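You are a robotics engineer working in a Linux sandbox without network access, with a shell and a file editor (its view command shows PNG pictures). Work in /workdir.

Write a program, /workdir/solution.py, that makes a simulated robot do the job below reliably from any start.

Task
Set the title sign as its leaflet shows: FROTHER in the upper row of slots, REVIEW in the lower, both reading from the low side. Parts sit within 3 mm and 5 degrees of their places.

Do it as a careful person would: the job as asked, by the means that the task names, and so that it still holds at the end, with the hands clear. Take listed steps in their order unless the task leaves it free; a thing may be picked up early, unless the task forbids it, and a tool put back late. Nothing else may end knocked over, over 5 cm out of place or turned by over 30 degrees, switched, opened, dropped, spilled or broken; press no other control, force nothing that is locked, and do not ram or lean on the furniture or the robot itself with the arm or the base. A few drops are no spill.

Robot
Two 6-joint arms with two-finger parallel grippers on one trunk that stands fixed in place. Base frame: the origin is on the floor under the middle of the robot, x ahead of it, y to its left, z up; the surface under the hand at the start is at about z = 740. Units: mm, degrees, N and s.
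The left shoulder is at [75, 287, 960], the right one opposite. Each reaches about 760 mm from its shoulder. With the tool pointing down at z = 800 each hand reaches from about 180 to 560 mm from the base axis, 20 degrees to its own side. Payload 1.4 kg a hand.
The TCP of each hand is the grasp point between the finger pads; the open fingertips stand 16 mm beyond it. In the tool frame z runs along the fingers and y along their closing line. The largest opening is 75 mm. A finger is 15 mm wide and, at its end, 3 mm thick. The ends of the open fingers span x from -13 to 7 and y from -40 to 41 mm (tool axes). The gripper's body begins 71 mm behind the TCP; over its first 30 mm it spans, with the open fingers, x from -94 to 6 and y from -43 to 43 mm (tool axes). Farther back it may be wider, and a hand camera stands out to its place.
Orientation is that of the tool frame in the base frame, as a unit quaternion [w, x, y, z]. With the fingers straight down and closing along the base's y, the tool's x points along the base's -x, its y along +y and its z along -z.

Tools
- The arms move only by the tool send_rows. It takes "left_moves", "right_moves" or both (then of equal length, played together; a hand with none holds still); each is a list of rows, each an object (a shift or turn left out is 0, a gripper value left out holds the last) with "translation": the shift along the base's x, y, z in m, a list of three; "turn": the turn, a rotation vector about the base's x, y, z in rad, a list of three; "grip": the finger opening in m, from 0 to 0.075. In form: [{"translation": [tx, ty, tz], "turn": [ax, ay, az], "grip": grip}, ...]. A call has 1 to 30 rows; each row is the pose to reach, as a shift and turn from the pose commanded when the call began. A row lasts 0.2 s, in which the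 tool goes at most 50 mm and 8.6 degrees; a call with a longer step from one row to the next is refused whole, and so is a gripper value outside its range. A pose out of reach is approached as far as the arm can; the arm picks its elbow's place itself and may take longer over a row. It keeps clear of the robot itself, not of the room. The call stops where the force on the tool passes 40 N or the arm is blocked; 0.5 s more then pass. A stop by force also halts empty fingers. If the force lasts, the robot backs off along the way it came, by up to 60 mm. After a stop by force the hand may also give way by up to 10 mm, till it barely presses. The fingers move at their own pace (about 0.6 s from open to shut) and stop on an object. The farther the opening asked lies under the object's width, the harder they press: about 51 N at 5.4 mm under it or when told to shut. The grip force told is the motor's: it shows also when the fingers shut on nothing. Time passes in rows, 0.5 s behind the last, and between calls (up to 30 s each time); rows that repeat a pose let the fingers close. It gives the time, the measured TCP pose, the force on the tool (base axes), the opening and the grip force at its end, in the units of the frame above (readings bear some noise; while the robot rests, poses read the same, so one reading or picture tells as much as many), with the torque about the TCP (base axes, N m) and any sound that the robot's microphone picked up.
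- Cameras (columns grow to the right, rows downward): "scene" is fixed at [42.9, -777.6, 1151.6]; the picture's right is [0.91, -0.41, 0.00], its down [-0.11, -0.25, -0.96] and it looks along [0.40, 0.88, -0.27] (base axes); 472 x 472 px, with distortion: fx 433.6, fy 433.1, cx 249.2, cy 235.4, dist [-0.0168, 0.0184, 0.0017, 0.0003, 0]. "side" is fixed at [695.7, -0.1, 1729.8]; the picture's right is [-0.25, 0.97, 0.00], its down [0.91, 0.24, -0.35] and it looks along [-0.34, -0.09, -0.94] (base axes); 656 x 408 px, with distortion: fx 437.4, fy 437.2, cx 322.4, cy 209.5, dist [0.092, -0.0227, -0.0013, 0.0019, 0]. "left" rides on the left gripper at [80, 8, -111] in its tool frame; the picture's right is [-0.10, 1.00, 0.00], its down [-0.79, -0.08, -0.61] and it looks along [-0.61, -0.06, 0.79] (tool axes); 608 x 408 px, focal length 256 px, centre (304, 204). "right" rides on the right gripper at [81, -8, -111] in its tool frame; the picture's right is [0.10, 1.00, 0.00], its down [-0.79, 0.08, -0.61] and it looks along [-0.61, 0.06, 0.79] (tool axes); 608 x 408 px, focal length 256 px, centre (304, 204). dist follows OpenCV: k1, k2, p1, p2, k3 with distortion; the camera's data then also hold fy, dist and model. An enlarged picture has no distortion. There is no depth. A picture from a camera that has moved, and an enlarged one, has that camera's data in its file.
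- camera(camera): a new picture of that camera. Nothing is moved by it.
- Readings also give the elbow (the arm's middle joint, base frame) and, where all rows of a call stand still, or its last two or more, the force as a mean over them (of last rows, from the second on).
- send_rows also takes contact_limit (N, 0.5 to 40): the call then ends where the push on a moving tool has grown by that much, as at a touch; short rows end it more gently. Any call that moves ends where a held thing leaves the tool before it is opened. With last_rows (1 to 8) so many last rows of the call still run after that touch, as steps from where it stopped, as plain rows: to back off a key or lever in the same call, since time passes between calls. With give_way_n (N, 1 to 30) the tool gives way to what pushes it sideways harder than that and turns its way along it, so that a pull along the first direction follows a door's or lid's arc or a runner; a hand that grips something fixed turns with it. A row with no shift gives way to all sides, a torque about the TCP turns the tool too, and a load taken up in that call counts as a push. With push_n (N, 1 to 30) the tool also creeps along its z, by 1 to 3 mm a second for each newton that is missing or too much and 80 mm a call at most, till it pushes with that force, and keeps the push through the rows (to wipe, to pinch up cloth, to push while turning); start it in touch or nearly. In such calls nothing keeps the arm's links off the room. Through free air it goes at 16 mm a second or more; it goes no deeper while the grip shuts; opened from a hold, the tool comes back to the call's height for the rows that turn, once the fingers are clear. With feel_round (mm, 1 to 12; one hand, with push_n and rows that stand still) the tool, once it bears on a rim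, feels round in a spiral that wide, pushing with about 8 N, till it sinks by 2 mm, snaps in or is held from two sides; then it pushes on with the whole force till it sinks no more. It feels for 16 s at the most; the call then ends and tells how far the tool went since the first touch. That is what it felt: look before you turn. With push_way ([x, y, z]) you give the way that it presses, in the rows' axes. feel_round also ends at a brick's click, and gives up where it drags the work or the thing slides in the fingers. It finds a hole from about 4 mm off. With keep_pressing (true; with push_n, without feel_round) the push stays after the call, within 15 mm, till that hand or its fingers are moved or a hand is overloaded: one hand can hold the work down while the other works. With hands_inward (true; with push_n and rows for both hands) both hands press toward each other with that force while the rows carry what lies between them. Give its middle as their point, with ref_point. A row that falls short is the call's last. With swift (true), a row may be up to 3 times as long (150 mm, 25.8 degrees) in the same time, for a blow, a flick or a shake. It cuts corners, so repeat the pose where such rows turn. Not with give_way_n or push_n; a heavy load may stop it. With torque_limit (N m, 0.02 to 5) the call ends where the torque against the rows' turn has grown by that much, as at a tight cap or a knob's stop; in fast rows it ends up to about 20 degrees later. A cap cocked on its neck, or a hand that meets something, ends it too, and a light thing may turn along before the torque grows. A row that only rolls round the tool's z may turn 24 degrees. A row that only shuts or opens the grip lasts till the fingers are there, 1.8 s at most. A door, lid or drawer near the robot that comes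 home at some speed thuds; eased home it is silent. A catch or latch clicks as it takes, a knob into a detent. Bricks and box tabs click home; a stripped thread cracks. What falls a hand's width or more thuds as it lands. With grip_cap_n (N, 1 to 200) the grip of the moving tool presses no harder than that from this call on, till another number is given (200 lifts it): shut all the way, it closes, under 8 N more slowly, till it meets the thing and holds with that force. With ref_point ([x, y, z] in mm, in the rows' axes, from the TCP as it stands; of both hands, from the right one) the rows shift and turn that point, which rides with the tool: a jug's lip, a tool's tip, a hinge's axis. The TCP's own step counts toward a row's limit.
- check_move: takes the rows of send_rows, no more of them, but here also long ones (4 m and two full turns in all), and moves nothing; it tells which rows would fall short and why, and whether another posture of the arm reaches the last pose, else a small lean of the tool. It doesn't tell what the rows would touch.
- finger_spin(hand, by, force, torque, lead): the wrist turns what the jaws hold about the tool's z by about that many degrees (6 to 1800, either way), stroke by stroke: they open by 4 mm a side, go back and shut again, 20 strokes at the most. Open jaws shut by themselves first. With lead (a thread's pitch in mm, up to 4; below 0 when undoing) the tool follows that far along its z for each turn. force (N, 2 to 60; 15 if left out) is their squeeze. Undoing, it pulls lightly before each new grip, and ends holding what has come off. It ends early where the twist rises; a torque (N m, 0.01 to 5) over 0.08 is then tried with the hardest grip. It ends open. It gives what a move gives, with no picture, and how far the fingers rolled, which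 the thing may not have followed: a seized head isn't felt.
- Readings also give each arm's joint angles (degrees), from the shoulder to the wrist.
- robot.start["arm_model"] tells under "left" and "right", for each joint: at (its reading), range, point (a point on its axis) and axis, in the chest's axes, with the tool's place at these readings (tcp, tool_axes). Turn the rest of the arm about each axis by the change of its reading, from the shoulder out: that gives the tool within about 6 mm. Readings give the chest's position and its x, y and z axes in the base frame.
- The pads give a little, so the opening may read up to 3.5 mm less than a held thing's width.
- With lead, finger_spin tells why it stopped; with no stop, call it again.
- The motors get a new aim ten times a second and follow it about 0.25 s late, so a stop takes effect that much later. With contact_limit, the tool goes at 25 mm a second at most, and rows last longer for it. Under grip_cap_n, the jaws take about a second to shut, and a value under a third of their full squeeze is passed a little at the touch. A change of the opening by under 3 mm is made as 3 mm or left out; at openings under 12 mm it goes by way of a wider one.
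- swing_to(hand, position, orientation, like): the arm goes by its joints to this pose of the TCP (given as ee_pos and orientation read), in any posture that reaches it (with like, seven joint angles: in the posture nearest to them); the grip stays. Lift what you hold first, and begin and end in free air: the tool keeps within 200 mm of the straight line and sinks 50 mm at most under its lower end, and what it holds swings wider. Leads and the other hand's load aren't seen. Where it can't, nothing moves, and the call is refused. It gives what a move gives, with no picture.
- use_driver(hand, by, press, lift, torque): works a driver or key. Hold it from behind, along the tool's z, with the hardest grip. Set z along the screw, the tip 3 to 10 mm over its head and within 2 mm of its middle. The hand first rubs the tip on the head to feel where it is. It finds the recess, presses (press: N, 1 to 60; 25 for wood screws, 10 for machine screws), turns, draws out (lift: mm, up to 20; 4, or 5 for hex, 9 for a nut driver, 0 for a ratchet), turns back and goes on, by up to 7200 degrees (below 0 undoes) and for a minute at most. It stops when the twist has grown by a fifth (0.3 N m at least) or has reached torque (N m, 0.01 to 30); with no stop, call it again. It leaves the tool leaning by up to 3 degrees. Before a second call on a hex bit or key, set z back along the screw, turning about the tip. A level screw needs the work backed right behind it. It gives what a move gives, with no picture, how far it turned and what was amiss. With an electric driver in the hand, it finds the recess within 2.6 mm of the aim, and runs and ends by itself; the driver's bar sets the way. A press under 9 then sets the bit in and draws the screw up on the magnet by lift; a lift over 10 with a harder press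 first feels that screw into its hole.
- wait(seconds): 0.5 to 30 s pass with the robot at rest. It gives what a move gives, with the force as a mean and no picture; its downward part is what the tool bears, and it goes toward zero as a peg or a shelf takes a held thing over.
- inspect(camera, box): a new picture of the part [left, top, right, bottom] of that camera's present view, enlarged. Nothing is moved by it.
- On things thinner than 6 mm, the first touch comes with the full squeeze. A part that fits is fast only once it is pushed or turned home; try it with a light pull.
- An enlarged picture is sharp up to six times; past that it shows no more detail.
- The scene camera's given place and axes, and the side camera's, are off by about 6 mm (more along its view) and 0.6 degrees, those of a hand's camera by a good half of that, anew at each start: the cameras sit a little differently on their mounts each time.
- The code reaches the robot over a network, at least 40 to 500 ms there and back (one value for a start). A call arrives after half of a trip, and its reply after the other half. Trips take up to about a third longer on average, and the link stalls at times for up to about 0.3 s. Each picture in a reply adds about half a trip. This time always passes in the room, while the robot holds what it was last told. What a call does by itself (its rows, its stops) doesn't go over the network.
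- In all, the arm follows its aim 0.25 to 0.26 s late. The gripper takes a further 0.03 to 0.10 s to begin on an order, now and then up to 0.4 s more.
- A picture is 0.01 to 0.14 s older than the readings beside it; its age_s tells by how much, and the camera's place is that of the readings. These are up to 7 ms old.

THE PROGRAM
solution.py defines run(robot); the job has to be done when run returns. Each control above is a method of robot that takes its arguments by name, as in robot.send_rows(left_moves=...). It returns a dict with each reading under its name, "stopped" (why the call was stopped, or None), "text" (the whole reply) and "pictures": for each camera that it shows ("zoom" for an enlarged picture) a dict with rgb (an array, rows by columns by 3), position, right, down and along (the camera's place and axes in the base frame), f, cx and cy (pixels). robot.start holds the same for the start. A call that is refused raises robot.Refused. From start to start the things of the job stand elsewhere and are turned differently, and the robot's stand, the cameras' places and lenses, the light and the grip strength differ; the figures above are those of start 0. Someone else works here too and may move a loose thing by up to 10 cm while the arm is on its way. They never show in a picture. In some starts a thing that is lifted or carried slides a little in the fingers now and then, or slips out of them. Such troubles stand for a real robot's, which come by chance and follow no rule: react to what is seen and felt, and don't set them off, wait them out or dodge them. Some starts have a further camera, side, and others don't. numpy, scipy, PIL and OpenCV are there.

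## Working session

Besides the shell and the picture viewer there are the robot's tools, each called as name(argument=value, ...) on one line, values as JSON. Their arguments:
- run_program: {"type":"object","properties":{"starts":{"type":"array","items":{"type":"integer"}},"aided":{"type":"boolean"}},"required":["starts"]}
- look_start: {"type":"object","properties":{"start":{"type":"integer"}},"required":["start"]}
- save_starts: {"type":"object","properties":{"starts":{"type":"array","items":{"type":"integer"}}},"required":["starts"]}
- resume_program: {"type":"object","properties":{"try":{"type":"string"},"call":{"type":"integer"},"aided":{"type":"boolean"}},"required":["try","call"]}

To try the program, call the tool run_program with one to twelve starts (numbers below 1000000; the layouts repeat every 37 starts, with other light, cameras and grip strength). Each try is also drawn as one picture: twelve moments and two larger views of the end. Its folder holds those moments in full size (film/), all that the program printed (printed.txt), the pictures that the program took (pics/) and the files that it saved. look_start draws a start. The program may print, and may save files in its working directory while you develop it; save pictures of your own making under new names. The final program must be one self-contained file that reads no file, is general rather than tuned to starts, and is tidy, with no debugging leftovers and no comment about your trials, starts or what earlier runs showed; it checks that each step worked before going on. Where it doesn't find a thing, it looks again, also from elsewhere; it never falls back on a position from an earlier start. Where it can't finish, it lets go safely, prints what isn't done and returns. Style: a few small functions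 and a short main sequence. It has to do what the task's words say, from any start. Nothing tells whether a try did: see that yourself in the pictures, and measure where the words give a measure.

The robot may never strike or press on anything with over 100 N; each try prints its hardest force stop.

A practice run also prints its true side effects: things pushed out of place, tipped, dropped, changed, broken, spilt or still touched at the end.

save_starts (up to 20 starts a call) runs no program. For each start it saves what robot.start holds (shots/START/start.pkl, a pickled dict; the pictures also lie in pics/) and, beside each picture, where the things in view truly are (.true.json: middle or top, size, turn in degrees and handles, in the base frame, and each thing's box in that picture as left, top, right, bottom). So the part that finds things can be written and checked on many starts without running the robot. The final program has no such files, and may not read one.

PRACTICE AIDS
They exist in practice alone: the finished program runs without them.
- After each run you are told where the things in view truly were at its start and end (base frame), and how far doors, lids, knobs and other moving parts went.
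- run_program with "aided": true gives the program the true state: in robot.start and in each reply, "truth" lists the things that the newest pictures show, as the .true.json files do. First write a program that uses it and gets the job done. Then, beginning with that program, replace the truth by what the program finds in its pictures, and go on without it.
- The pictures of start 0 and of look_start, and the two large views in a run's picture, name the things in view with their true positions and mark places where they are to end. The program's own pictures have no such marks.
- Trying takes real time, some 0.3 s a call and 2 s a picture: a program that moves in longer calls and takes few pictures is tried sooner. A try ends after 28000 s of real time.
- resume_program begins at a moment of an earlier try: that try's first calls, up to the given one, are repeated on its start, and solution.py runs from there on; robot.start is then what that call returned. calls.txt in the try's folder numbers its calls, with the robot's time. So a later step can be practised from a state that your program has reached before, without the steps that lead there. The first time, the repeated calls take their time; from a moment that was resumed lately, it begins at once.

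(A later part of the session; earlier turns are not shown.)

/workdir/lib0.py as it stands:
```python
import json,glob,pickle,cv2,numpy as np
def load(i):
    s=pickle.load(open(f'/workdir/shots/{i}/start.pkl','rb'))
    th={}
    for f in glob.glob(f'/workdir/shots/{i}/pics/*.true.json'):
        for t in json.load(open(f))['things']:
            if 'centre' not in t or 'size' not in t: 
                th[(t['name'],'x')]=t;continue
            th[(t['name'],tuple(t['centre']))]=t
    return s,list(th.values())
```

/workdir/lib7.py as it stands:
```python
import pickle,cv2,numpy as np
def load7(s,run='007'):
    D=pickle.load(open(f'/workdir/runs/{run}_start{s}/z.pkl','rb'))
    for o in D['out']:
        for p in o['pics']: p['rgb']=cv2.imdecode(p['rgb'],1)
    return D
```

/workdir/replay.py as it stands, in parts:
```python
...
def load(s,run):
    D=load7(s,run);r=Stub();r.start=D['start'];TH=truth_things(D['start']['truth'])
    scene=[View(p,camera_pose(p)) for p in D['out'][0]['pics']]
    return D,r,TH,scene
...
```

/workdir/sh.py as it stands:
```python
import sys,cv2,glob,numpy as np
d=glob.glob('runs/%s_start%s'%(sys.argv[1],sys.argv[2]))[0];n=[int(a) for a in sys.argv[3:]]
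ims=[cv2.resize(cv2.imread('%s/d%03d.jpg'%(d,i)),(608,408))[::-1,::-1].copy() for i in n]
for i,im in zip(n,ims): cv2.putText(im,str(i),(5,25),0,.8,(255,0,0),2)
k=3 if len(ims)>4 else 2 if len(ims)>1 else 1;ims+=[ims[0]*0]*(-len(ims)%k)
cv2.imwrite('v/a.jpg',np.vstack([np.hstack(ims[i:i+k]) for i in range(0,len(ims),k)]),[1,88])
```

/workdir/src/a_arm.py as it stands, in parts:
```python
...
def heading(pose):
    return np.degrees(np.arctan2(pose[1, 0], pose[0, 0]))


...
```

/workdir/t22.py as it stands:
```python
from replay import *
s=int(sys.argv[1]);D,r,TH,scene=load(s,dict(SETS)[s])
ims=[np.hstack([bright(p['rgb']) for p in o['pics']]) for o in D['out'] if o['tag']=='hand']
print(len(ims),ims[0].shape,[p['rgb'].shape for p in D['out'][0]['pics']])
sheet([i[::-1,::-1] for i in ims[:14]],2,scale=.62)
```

```bash
cd /workdir; for f in runs/019*/log.txt; do grep -e '^====' -e skip -e Trouble -e Error $f; grep RES $f | sort -s -k5,5 | cut -c5- | tr -s ' '; done
```

```text
===== E 2.5 33.0
===== T 2.8 39.0
    raise Trouble(f"the {self.name} arm was stopped: {reply['stopped']}")
<run_path>.Trouble: the right arm was stopped: stopped in row 6 (right hand): the held thing left the tool; the commanded pose is now the measured one
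left (0, 2) A lag [-1.2 -0.2 -4.6] off [0.1 1.1 0.9] [-0.2 -0. 0.5] slip [ 0.2 -0.1 -0.3]
left (0, 2) A lag [-0.3 -1.3 -0.3] off [0.6 1.1 0.8] [-0.2 -0.1 -0.4] slip [0.4 0.1 0.3]
left (1, 1) A lag [-2.1 -0.7 -1.4] off [ 0.5 1.1 11.9] [ 0.1 -0.2 0.4] slip [-0. -0.1 -0.3]
left (1, 1) A lag [-0.4 -0.2 -2.6] off [-0. 2.2 9.8] [ 1.5 -0.6 0.1] slip [ 0. 0. -0.3]
left (0, 0) A lag [-1.2 -0.7 -2.3] off [-0.2 0.7 1.1] [ 0.1 -0.5 0. ] slip [ 0.2 -0. 0.1]
left (0, 0) A lag [-1.1 0.1 -3.9] off [-2.7 0.8 11.9] [ 1. -0.1 0.1] slip [-0.5 -0.1 -0.2]
left (1, 2) A lag [-1.4 -0.9 -5.8] off [ 0.7 3.1 13.1] [ 0.4 -0.6 -0. ] slip [0. 0. 0.1]
left (1, 2) A lag [-1.6 -2.6 -5.9] off [ 0.4 -0.1 1.7] [-1. -0.8 -0.2] slip [ 0.6 -0. -0.1]
right (0, 4) A lag [ 0.2 1.3 -0.1] off [-0.1 0.4 1. ] [ 1.2 0.1 -0.3] slip [-0.4 -0.1 0.1]
right (0, 4) A lag [-0.2 -0.7 -4.7] off [-0.3 0.4 1.9] [-0.1 0.2 -0.2] slip [0.2 0. 0.1]
right (1, 4) A lag [ 1.1 -1.9 -2.3] off [-2.3 0.9 12.3] [ 0. -0.3 0.4] slip [ 0.2 0.1 -0. ]
right (1, 4) A lag [ 0.7 -0.8 1.1] off [-1.2 0.8 12.1] [0.1 0. 0.2] slip [-0. 0.1 -0.1]
right (0, 6) A lag [ 0.6 0.2 -0.3] off [-0.9 0.3 10.4] [ 0.2 -0.1 -0.1] slip [ 0.4 -0.1 -0. ]
right (0, 6) A lag [ 1.1 -2. -5.2] off [-0.1 0.5 1.8] [2.3 0.2 0.2] slip [-1.3 -0.1 -0.1]
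right (1, 3) A lag [ 1.1 -0.4 -1. ] off [-2.6 4.5 12.6] [ 1. 0.3 -0.1] slip [-0.2 0.1 0.1]
right (1, 3) A lag [ 0.8 -0.9 1. ] off [-2.5 5.6 12.6] [ 1.3 0.4 -0.1] slip [-0. 0.1 -0.1]
left (0, 2) B lag [-2.1 -0.3 0.3] off [0. 1.3 0.8] [ 0.2 -0.1 0.1] slip [ 0. -0.1 -0.2]
left (0, 2) B lag [-1. -2.4 -3.7] off [0.1 0.5 0.8] [ 0.3 -0.1 0.1] slip [ 0. 0.1 -0.1]
left (1, 1) B lag [-0.7 0.3 -1.4] off [-0. 2.5 0.2] [ 0.6 -1. -1. ] slip [0.3 0.1 0.1]
left (1, 1) B lag [-1.2 -1.3 -1.5] off [-0.1 2.3 0.3] [ 0.9 -0.8 -0.7] slip [ 0.3 -0.1 -0.2]
left (0, 0) B lag [-1. -1.4 -0.8] off [-0.3 1. 1. ] [ 0.3 -0.2 -0. ] slip [ 0. -0. -0.1]
left (0, 0) B lag [-0.2 0. -0.9] off [0.1 0.7 1.1] [ 0.2 -0.2 -0.3] slip [ 0.2 -0.1 0.1]
left (1, 2) B lag [-1.4 -2.7 -3.3] off [-0.4 -1.6 3.1] [-0.5 0.2 0.2] slip [ 0.4 -0.1 -0.1]
left (1, 2) B lag [-1.9 -1.1 -4. ] off [ 1.8 -1.7 3.4] [-0.4 -0.2 -0.2] slip [ 0.3 -0.1 -0. ]
right (0, 4) B lag [ 0.2 -2.1 -0.5] off [-0.9 1. 9.9] [ 0.5 0. -0. ] slip [0.3 0. 0.2]
right (0, 4) B lag [-0.3 -1. -0.4] off [-0.3 0.7 1.1] [ 0.4 0.2 -0.2] slip [ 0. -0. 0.1]
right (1, 4) B lag [ 1.3 -0.8 -1.4] off [-1.1 4.1 -1.1] [ 1.1 -0.1 0. ] slip [ 0.4 0.1 -0. ]
right (1, 4) B lag [ 0.4 -1.1 -3.8] off [ 1.5 -2.5 3. ] [-0.2 0.2 0.5] slip [ 0.1 0.2 -0. ]
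right (0, 6) B lag [ 0.3 0.2 -0.5] off [-0.3 0. 1.1] [0.3 0. 0.1] slip [ 0.1 -0.2 -0.1]
right (0, 6) B lag [ 0.9 -1.2 -1.5] off [-0.1 0. 1. ] [ 0.6 0.1 -0.4] slip [ 0.5 -0.1 0.4]
right (1, 3) B lag [ 1.5 0.3 -0.6] off [-2.4 4.6 12.5] [ 1.5 -0.1 0.2] slip [-0.2 0.1 0.1]
right (1, 3) B lag [ 0.8 0.5 -2. ] off [-2.7 5. 12.7] [0.9 0.5 0. ] slip [ 0.2 -0.1 0. ]
left (0, 2) C lag [-0.7 -2.2 -2.7] off [-0.2 0.6 0.9] [0.2 0. 0. ] slip [-0.2 0.1 0.1]
left (0, 2) C lag [-1. -1.9 -6.7] off [-0.1 0.4 2.3] [ 0. -0. 0.] slip [0.3 0.3 0.2]
left (1, 1) C lag [-0.9 -2. -3.2] off [0.2 2.7 0.1] [ 0.8 -0.5 -0.8] slip [ 0.2 0.1 -0.1]
left (1, 1) C lag [-2.5 -2.7 -4. ] off [-1.4 -1.9 3.2] [-1. -0.2 0.1] slip [ 0.7 -0.2 -0.3]
left (0, 0) C lag [-1.1 -0.8 0.8] off [-0.3 0.2 1.2] [ 1.5 -0. 0.1] slip [-0.2 0. -0. ]
left (0, 0) C lag [-1. -0.1 -2.2] off [-0.1 -0. 1.2] [1.1 0.1 0.4] slip [-0. -0.1 -0.3]
left (1, 2) C lag [-0.9 -0.5 -0.7] off [0. 0. 1.5] [-0.4 -0.1 -0.2] slip [ 0.3 -0.1 -0.1]
left (1, 2) C lag [-1.6 0.8 0.5] off [ 1.3 -2.2 3.4] [-0.8 0. 0.1] slip [ 0.4 -0.1 -0.2]
right (0, 4) C lag [ 0.7 -2.1 -2.7] off [-0.3 0.4 1.1] [ 0.4 0.2 -0.1] slip [-0.4 -0. -0.1]
right (0, 4) C lag [ 0.1 -0.4 -4.4] off [-0.3 0.6 1.1] [ 1.1 0. -0.3] slip [-0.3 0. 0.1]
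right (1, 4) C lag [ 0.9 -1.2 -0.4] off [-0.9 4. -1.2] [ 0.7 -0.1 0. ] slip [ 0.5 0.2 -0. ]
right (1, 4) C lag [ 1.1 -0.5 -1. ] off [-1.3 3.7 -1.1] [ 0.8 -0.1 0.1] slip [ 0.5 -0. -0.1]
right (0, 6) C lag [-0.7 -1.1 0.6] off [-0.3 -0.3 1.1] [ 0.7 -0.2 0.3] slip [ 0.1 -0.1 -0.2]
right (0, 6) C lag [-0.3 -0.8 0.8] off [-0.5 0.1 0.9] [-0. 0. 0.2] slip [ 0.4 -0.1 -0.2]
right (1, 3) C lag [ 2.4 -1.9 -5.4] off [ 1. -2.6 3.2] [-0.4 -0.1 0.4] slip [0.6 0.1 0.2]
left (0, 2) D lag [-0.5 -0.9 -4.7] off [ 1.8 6.9 11.8] [ 2.4 -0.5 0.3] slip [-0.1 0.1 -0.1]
left (0, 2) D lag [-0.8 0.1 0.6] off [ 2.3 7.3 11.7] [ 2.7 -0.7 -0.5] slip [-0.8 0.1 0.4]
left (1, 1) D lag [-2.7 -0.4 -3.3] off [0. 2.4 0.2] [ 0.9 -0.6 -0.9] slip [ 0.3 -0.2 -0.3]
left (1, 1) D lag [-1.3 -2.4 -2.6] off [-0.9 -1.5 3. ] [-0.6 -0.4 -0.4] slip [0.6 0.1 0.1]
left (0, 0) D lag [-0.2 -1.9 -5.9] off [0.4 0.6 1.2] [ 0.3 -0.3 0.1] slip [ 0.1 -0.2 -0.3]
left (0, 0) D lag [-1.1 -1.7 -2.1] off [ 0.6 6.3 11.9] [ 2.6 -0.4 -0.1] slip [-0.7 0.1 0. ]
left (1, 2) D lag [-0.7 0.2 0.2] off [-0.4 -1.5 3.1] [-0.1 -0.1 0.1] slip [ 0. -0. -0.3]
left (1, 2) D lag [-0.8 -2.1 -6.6] off [ 1.7 -1.8 3.6] [-0.1 -0.5 -0. ] slip [-0.1 -0. -0.1]
right (0, 4) D lag [-0.2 -1.4 -0.7] off [-0.7 0.6 1. ] [ 1.4 0.2 -0. ] slip [-0.4 -0.1 0.1]
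right (0, 4) D lag [ 0.6 -0.7 -1.2] off [-1.6 2.7 10.7] [1.2 0.1 0.2] slip [-0.1 0.1 -0.2]
right (1, 4) D lag [ 0.8 -2.1 -2.7] off [-0.7 3.9 -1.1] [ 0.8 -0.4 -0.1] slip [ 0.6 0.1 -0.1]
right (1, 4) D lag [ 1.1 -1.9 -1.3] off [-0.5 -2.2 2.9] [-0.8 0.1 0.6] slip [0.5 0. 0. ]
right (0, 6) D lag [-0.9 -0.5 0.4] off [0.2 0.4 1.1] [ 0.2 -0.1 0. ] slip [-0.1 0. 0.1]
right (0, 6) D lag [ 0. -0.9 -0.9] off [0.1 0.2 1. ] [ 0.2 -0.1 0.1] slip [ 0.2 -0. 0. ]
right (1, 3) D lag [-0.2 -0.3 0.4] off [-0.9 1.3 12.3] [ 1. -0.6 -0.1] slip [-0.1 0.2 0.1]
===== R 3.2 54.0
skip (1, 1)
===== O 2.4 33.0
left (0, 2) A lag [-0.4 -0.8 -4.6] off [0.2 2. 2.7] [-0.7 -0.2 0.4] slip [ 0.1 -0.1 -0.3]
left (0, 2) A lag [-0.7 0.4 -1.6] off [0.2 1.8 3. ] [0. 0. 0.5] slip [ 0.1 -0.1 -0.4]
left (0, 0) A lag [-0.3 -1.5 -2. ] off [ 4.8 5.4 12.1] [ 2.1 -1. -0.6] slip [-1. 0.1 0.4]
left (0, 0) A lag [-0.2 -1.9 -2.3] off [ 0.6 2.1 10. ] [ 1.1 -0.5 0.1] slip [ 0.1 0.1 -0.1]
left (1, 2) A lag [ 0.6 -1.8 -2.4] off [ 7.9 3.5 12.8] [ 2. -0.7 -0.7] slip [-2.6 -0.3 0.5]
left (1, 2) A lag [-1.5 -0.3 -0.4] off [ 2.2 -0.4 11.5] [-0.3 0.1 0.2] slip [-0.5 -0.2 -0.2]
right (0, 4) A lag [ 0.1 -0.2 -1.2] off [-0. 2.1 10.2] [ 2.5 0.4 -0.4] slip [-0.2 -0.1 0.2]
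right (0, 4) A lag [-0.8 -0.6 -0.7] off [-0.2 0.7 9.3] [ 0.3 -0.1 -0.9] slip [0.4 0.1 0.6]
right (1, 4) A lag [-0. 0.5 -1.7] off [-2.1 7.5 12.3] [ 1.6 0.3 -0.4] slip [-0.1 0. 0.1]
right (1, 4) A lag [ 0.1 -0.1 -1. ] off [-1. 7.6 12.2] [ 1.4 0.2 -0.3] slip [-0. 0. 0.]
right (0, 6) A lag [0.7 0.8 1.5] off [0.8 0.8 9.7] [-0.2 0. -0.1] slip [ 1.2 0.1 -0.1]
right (0, 6) A lag [-0.6 -1.3 -2.9] off [-0.4 2.2 10.4] [ 4.2 0. -0.1] slip [-0. 0. -0.1]
right (1, 3) A lag [ 0.8 -0.8 0. ] off [-1.7 6.9 12.2] [ 1.6 0.2 -0.5] slip [-0. -0. 0.1]
right (1, 3) A lag [-0.5 -0.2 -0.6] off [-2.4 5.2 12.3] [ 1.4 0.2 -0.4] slip [-0.2 -0. -0. ]
left (0, 2) B lag [ 0.4 -0.6 -3.1] off [0.2 1.9 1. ] [-0.9 0. 0.4] slip [ 0.1 -0.1 -0.2]
left (0, 2) B lag [-0.1 -2.7 -7.2] off [0.3 1.9 1.1] [-1.3 -0. 0.4] slip [ 0.8 -0.1 -0.4]
left (0, 0) B lag [-0.7 -0.3 -1.1] off [0.1 2.3 1.2] [-0.3 -0.5 -0.4] slip [0.7 0. 0.2]
left (0, 0) B lag [-0.5 -1.3 -2.9] off [0.2 2.1 1.1] [-0.1 -0.1 0. ] slip [ 0.4 0. -0.1]
left (1, 2) B lag [0.3 0. 0.4] off [ 1.6 -0.2 2.3] [0.2 0.2 0.3] slip [-1.5 -0.2 0.1]
left (1, 2) B lag [-0.1 -0.8 -0.1] off [ 0.6 -0.9 1.7] [-1. 0. -0.] slip [-0.3 -0.2 -0.3]
right (0, 4) B lag [ 0.1 -1. -3.4] off [-0.1 0.7 0.7] [-0.1 -0.1 -0.4] slip [ 0.5 -0. 0. ]
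right (0, 4) B lag [ 0.2 -0.6 -1.7] off [-0.1 0.4 0.6] [-0.7 0.3 0.1] slip [ 0.8 -0.1 -0.1]
right (1, 4) B lag [ 0.7 -0. -0.9] off [-0.5 3.8 -1.1] [0.6 0.5 0.5] slip [0.5 0. 0.1]
right (1, 4) B lag [ 0.2 -1.2 -1.5] off [-0.3 3.5 -0.9] [0.6 0.4 0.5] slip [ 0.5 0. -0. ]
right (0, 6) B lag [ 0.3 -0.7 1.8] off [-0.4 0.1 0.8] [-0.4 -0.1 -0.3] slip [0.7 0. 0. ]
right (0, 6) B lag [-0.5 -0.7 0.8] off [-0.4 -0.1 0.9] [ 0.2 -0.1 0. ] slip [0.7 0.1 0. ]
right (1, 3) B lag [ 0.6 0.4 -1.5] off [-1.1 4.3 -1.5] [0.9 0. 0.1] slip [ 0.5 -0. -0. ]
right (1, 3) B lag [ 1. -0.8 0.5] off [-0.3 3.9 -1.3] [1. 0.6 0.4] slip [0.4 0. 0. ]
left (0, 2) C lag [-1.3 -1.7 -4.4] off [-0.1 1.7 1.1] [-1.7 -0. 0.3] slip [ 0.8 -0.1 -0.4]
left (0, 2) C lag [-0.5 -1.6 -4. ] off [0.2 2.1 1.1] [-1.4 -0.1 0.2] slip [ 0.6 -0. -0.2]
left (0, 0) C lag [-0.5 -0. -0.5] off [-0.1 1.2 1.4] [-1.4 -0.5 -0.1] slip [1.3 0. 0. ]
left (0, 0) C lag [-0.2 -0.8 -0.6] off [0.2 1.2 1.2] [-0.9 -0.1 -0. ] slip [ 1. -0. -0.]
left (1, 2) C lag [ 0.7 -0.5 -0.1] off [ 1.6 -1.7 4.3] [-1.9 0.6 0.5] slip [ 0.7 -0.3 -0.3]
left (1, 2) C lag [ 0.1 0.3 -0.3] off [ 1.4 -2.1 1.7] [-1.3 0.4 0.5] slip [ 0.2 -0.4 -0.4]
right (0, 4) C lag [ 0.6 -0.9 -1.4] off [-0.6 0.6 0.7] [-0.2 -0.1 -0.3] slip [ 0.5 -0. 0. ]
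right (0, 4) C lag [ 1.2 -1.4 -3.3] off [-0.3 0.4 0.6] [ 0.1 -0. -0.7] slip [0.7 0. 0.1]
right (1, 4) C lag [ 0.8 -1.4 0.2] off [-0.2 3.7 -1.1] [0.4 0.4 0.2] slip [0.7 0. 0. ]
right (1, 4) C lag [-0.4 0. -0.2] off [-1.3 4.1 -1.4] [ 0.9 0.1 -0.1] slip [0.3 0. 0.1]
right (0, 6) C lag [ 0.7 -0.6 -0.5] off [0.2 0.5 1.2] [-0.4 0.2 -0.4] slip [ 0.4 -0.1 0.3]
right (0, 6) C lag [-1.1 -0.1 -0.5] off [-0.3 0.2 0.8] [ 0.3 -0.1 -0.3] slip [0.8 0.1 0.1]
right (1, 3) C lag [ 0.7 -0.7 -0.3] off [-0.6 1. 11.4] [ 0.1 -0.1 0.1] slip [ 0.1 -0.1 -0.1]
right (1, 3) C lag [-0.5 0.5 1.5] off [-0.6 0.3 0.9] [-0.4 0.1 0.1] slip [ 0.4 0. -0. ]
left (0, 2) D lag [ 0.4 -1.4 -5.4] off [ 4.8 6. 12. ] [ 4. -0.6 0.3] slip [-2.5 -0.2 -0.4]
left (0, 2) D lag [-0.5 -0.9 -1.8] off [ 4.7 -2.3 16.3] [ 4.2 -1. 0.2] slip [-2.8 -0.1 -0. ]
left (0, 0) D lag [ 0. -0.5 0.2] off [ 0.5 2.2 10.1] [ 1.7 -0.1 0.2] slip [ 1.3 -0. -0.1]
left (0, 0) D lag [-0.4 -0.3 -0.5] off [ 3.3 5.6 12.2] [ 3.2 -0.7 0.3] slip [-1.3 0. -0.2]
left (1, 2) D lag [-1.1 -1.3 -1.6] off [ 3.1 2.1 12.3] [-0.9 0.1 -0.1] slip [ 1.2 -0.1 -0.1]
left (1, 2) D lag [0.1 0.8 0.1] off [ 6.3 6.3 12.6] [ 3.2 -0.7 0.5] slip [-1.8 -0.3 -0.2]
right (0, 4) D lag [ 1.4 -1.5 -2.1] off [-2.1 7.9 11.6] [ 2.1 0.1 -0.7] slip [0. 0.1 0.2]
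right (0, 4) D lag [ 0.6 -1.5 -4.1] off [-0.2 0.4 0.7] [ 0.1 0. -0.3] slip [0.5 0.1 0.1]
right (1, 4) D lag [ 0.7 -0.8 -1.8] off [-0.7 4.4 -1.6] [ 0.5 -0.1 -0.2] slip [ 0.7 -0.1 -0. ]
right (1, 4) D lag [ 0.1 -0.4 0.3] off [ 0.7 4.5 -1.7] [ 0.7 -0.3 -0.3] slip [ 0.4 -0. 0.1]
right (0, 6) D lag [ 0.2 -1.2 -2.3] off [-1.6 7.9 11.6] [ 2.5 0.1 -0.1] slip [-0.2 0.2 -0. ]
right (0, 6) D lag [0.9 0.1 0.5] off [-0.5 7.9 11.5] [ 2.5 0.4 -0.4] slip [-0.2 0.1 0.2]
right (1, 3) D lag [-0.3 -0.1 -0.6] off [-2.6 8.5 12.3] [ 1.8 0. -0.5] slip [ 0.1 -0. 0.1]
right (1, 3) D lag [ 0.8 -1. -1. ] off [-0.1 0.9 11.6] [ 0.1 -0.3 -0. ] slip [ 0. -0. -0.]
```

```bash
cd /workdir; grep -B6 'RES right (1, 4) B' runs/019_start0/log.txt | cut -c1-100; n=($(grep -B6 'RES right (1, 4) B' runs/019_start0/log.txt | grep -o '#[0-9]*' | tr -d '#')); python sh.py 019 0 ${n[0]} ${n[2]} ${n[6]} ${n[7]}
```

```text
locate base s0.70 n392 [-1.3  0.2  0.7  0.6 -0.1  0.2] #168
in hand T s0.68 n150 [-0.   0.1 -0.   0.1  0.1 -0.1] #169
offset [ 2.8 -1.1 32.1 -0.9  0.  -0.1]
locate base s0.68 n122 [ 1.2 -4.9  2.6 -1.2  0.3  0.2] #170
in hand T s0.72 n129 [ 0.  -0.8  0.1 -0.4 -0.1  0. ] #171
offset [-1.1  4.1 -1.1  1.1 -0.1  0. ]
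RES right (1, 4) B lag [ 1.3 -0.8 -1.4] off [-1.1  4.1 -1.1] [ 1.1 -0.1  0. ] slip [ 0.4  0.1 -0. ]
--
locate base s0.69 n360 [-1.6 -0.9  0.2  0.7 -0.2  0.3] #184
in hand T s0.72 n151 [-0.   0.3 -0.1 -0.1  0.1 -0.1] #185
offset [ 2.  -0.2 29.9 -1.2  0.3 -0.3]
locate base s0.62 n122 [-1.5  2.9 -0.7  0.5 -0.2 -0.5] #186
in hand T s0.75 n129 [ 0.1 -0.6  0.2 -0.1 -0.2  0. ] #187
offset [ 1.5 -2.5  3.  -0.2  0.2  0.5]
RES right (1, 4) B lag [ 0.4 -1.1 -3.8] off [ 1.5 -2.5  3. ] [-0.2  0.2  0.5] slip [ 0.1  0.2 -0. ]
```

View /workdir/v/a.jpg

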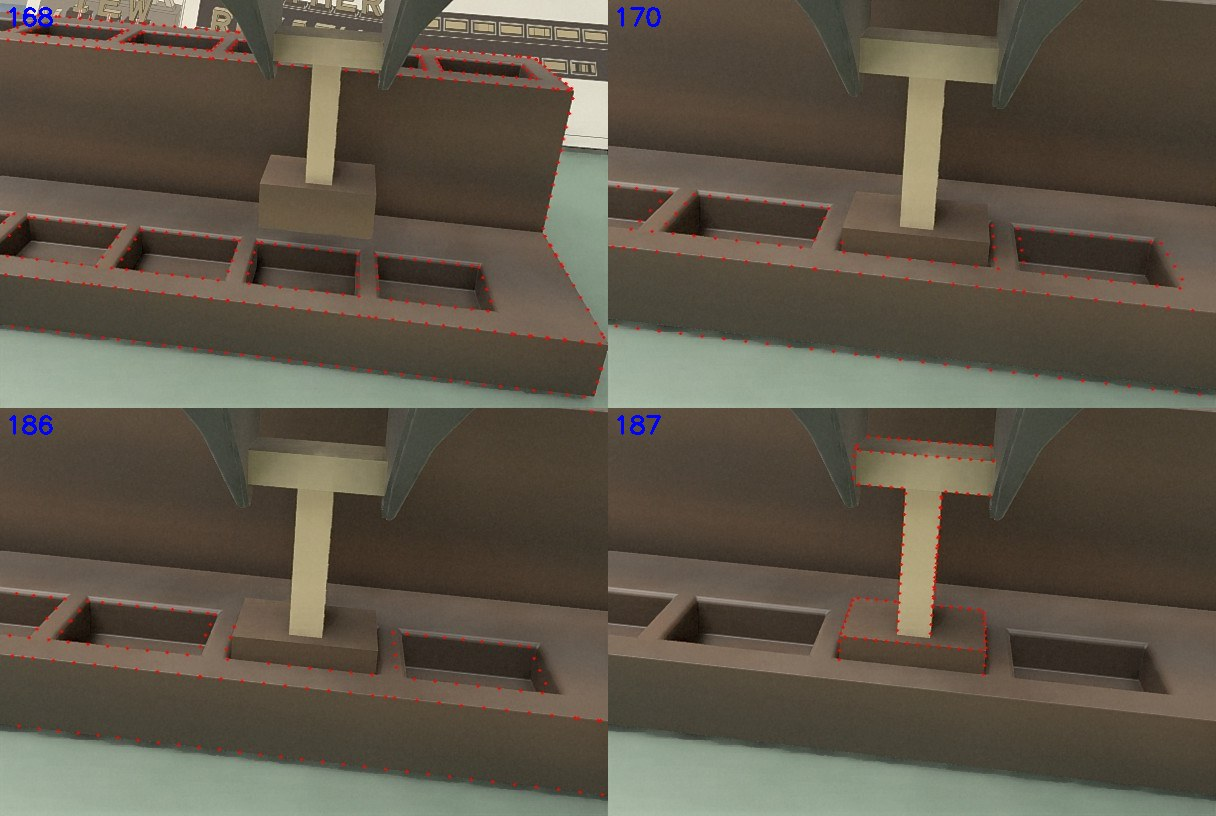

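```bash
cd /workdir; export OMP_NUM_THREADS=1
python - <<'E'
from replay import *
from lib0 import load as load0
seen={}
for i in range(26):
    s,tr=load0(i)
    for t in tr:
        if 'letter block' in t['name'] or 'sign base' in t['name']: continue
        seen.setdefault(t['name'],[]).append((i,[round(x) for x in t.get('centre',t.get('top',[]))],t.get('size'),t.get('yaw')))
for k,v in seen.items(): print(k,len(v),v[:3])
T=pickle.load(open('cache/truth.pkl','rb'))
print([(i,*T[i][0][1][:2,3].astype(int).tolist(),round(heading(T[i][0][1]))) for i in range(26)])
E
python t22.py 49
```

```text
orange t-shirt 5 [(3, [310, 445, 749], None, None), (4, [360, 345, 749], None, None), (6, [310, 445, 749], None, None)]
capsule sleeve 5 [(7, [395, -465, 760], [135.0, 40.0, 40.0], 0.0), (12, [345, -465, 760], [135.0, 40.0, 40.0], 0.0), (19, [445, -515, 760], [135.0, 40.0, 40.0], 0.0)]
brown carton left bottom flap 1 [(15, [413, -510, 748], None, None)]
[(0, 559, -8, -89), (1, 581, -119, -92), (2, 596, -142, 92), (3, 557, -93, -91), (4, 613, -162, -82), (5, 617, -180, -96), (6, 565, -26, -88), (7, 577, -58, -85), (8, 590, -187, -89), (9, 567, -90, -88), (10, 540, -30, -90), (11, 590, -130, -90), (12, 558, 5, 81), (13, 490, -30, -90), (14, 587, -37, -91), (15, 687, 73, 92), (16, 548, -77, -82), (17, 604, -137, 91), (18, 609, -211, -80), (19, 688, -75, -91), (20, 542, 19, 79), (21, 582, 4, -88), (22, 565, -54, -87), (23, 577, -57, -90), (24, 490, -30, -90), (25, 624, -258, -89)]
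14 (408, 1216, 3) [(472, 472, 3), (472, 472, 3), (472, 472, 3), (472, 472, 3), (472, 472, 3), (472, 472, 3)]
```

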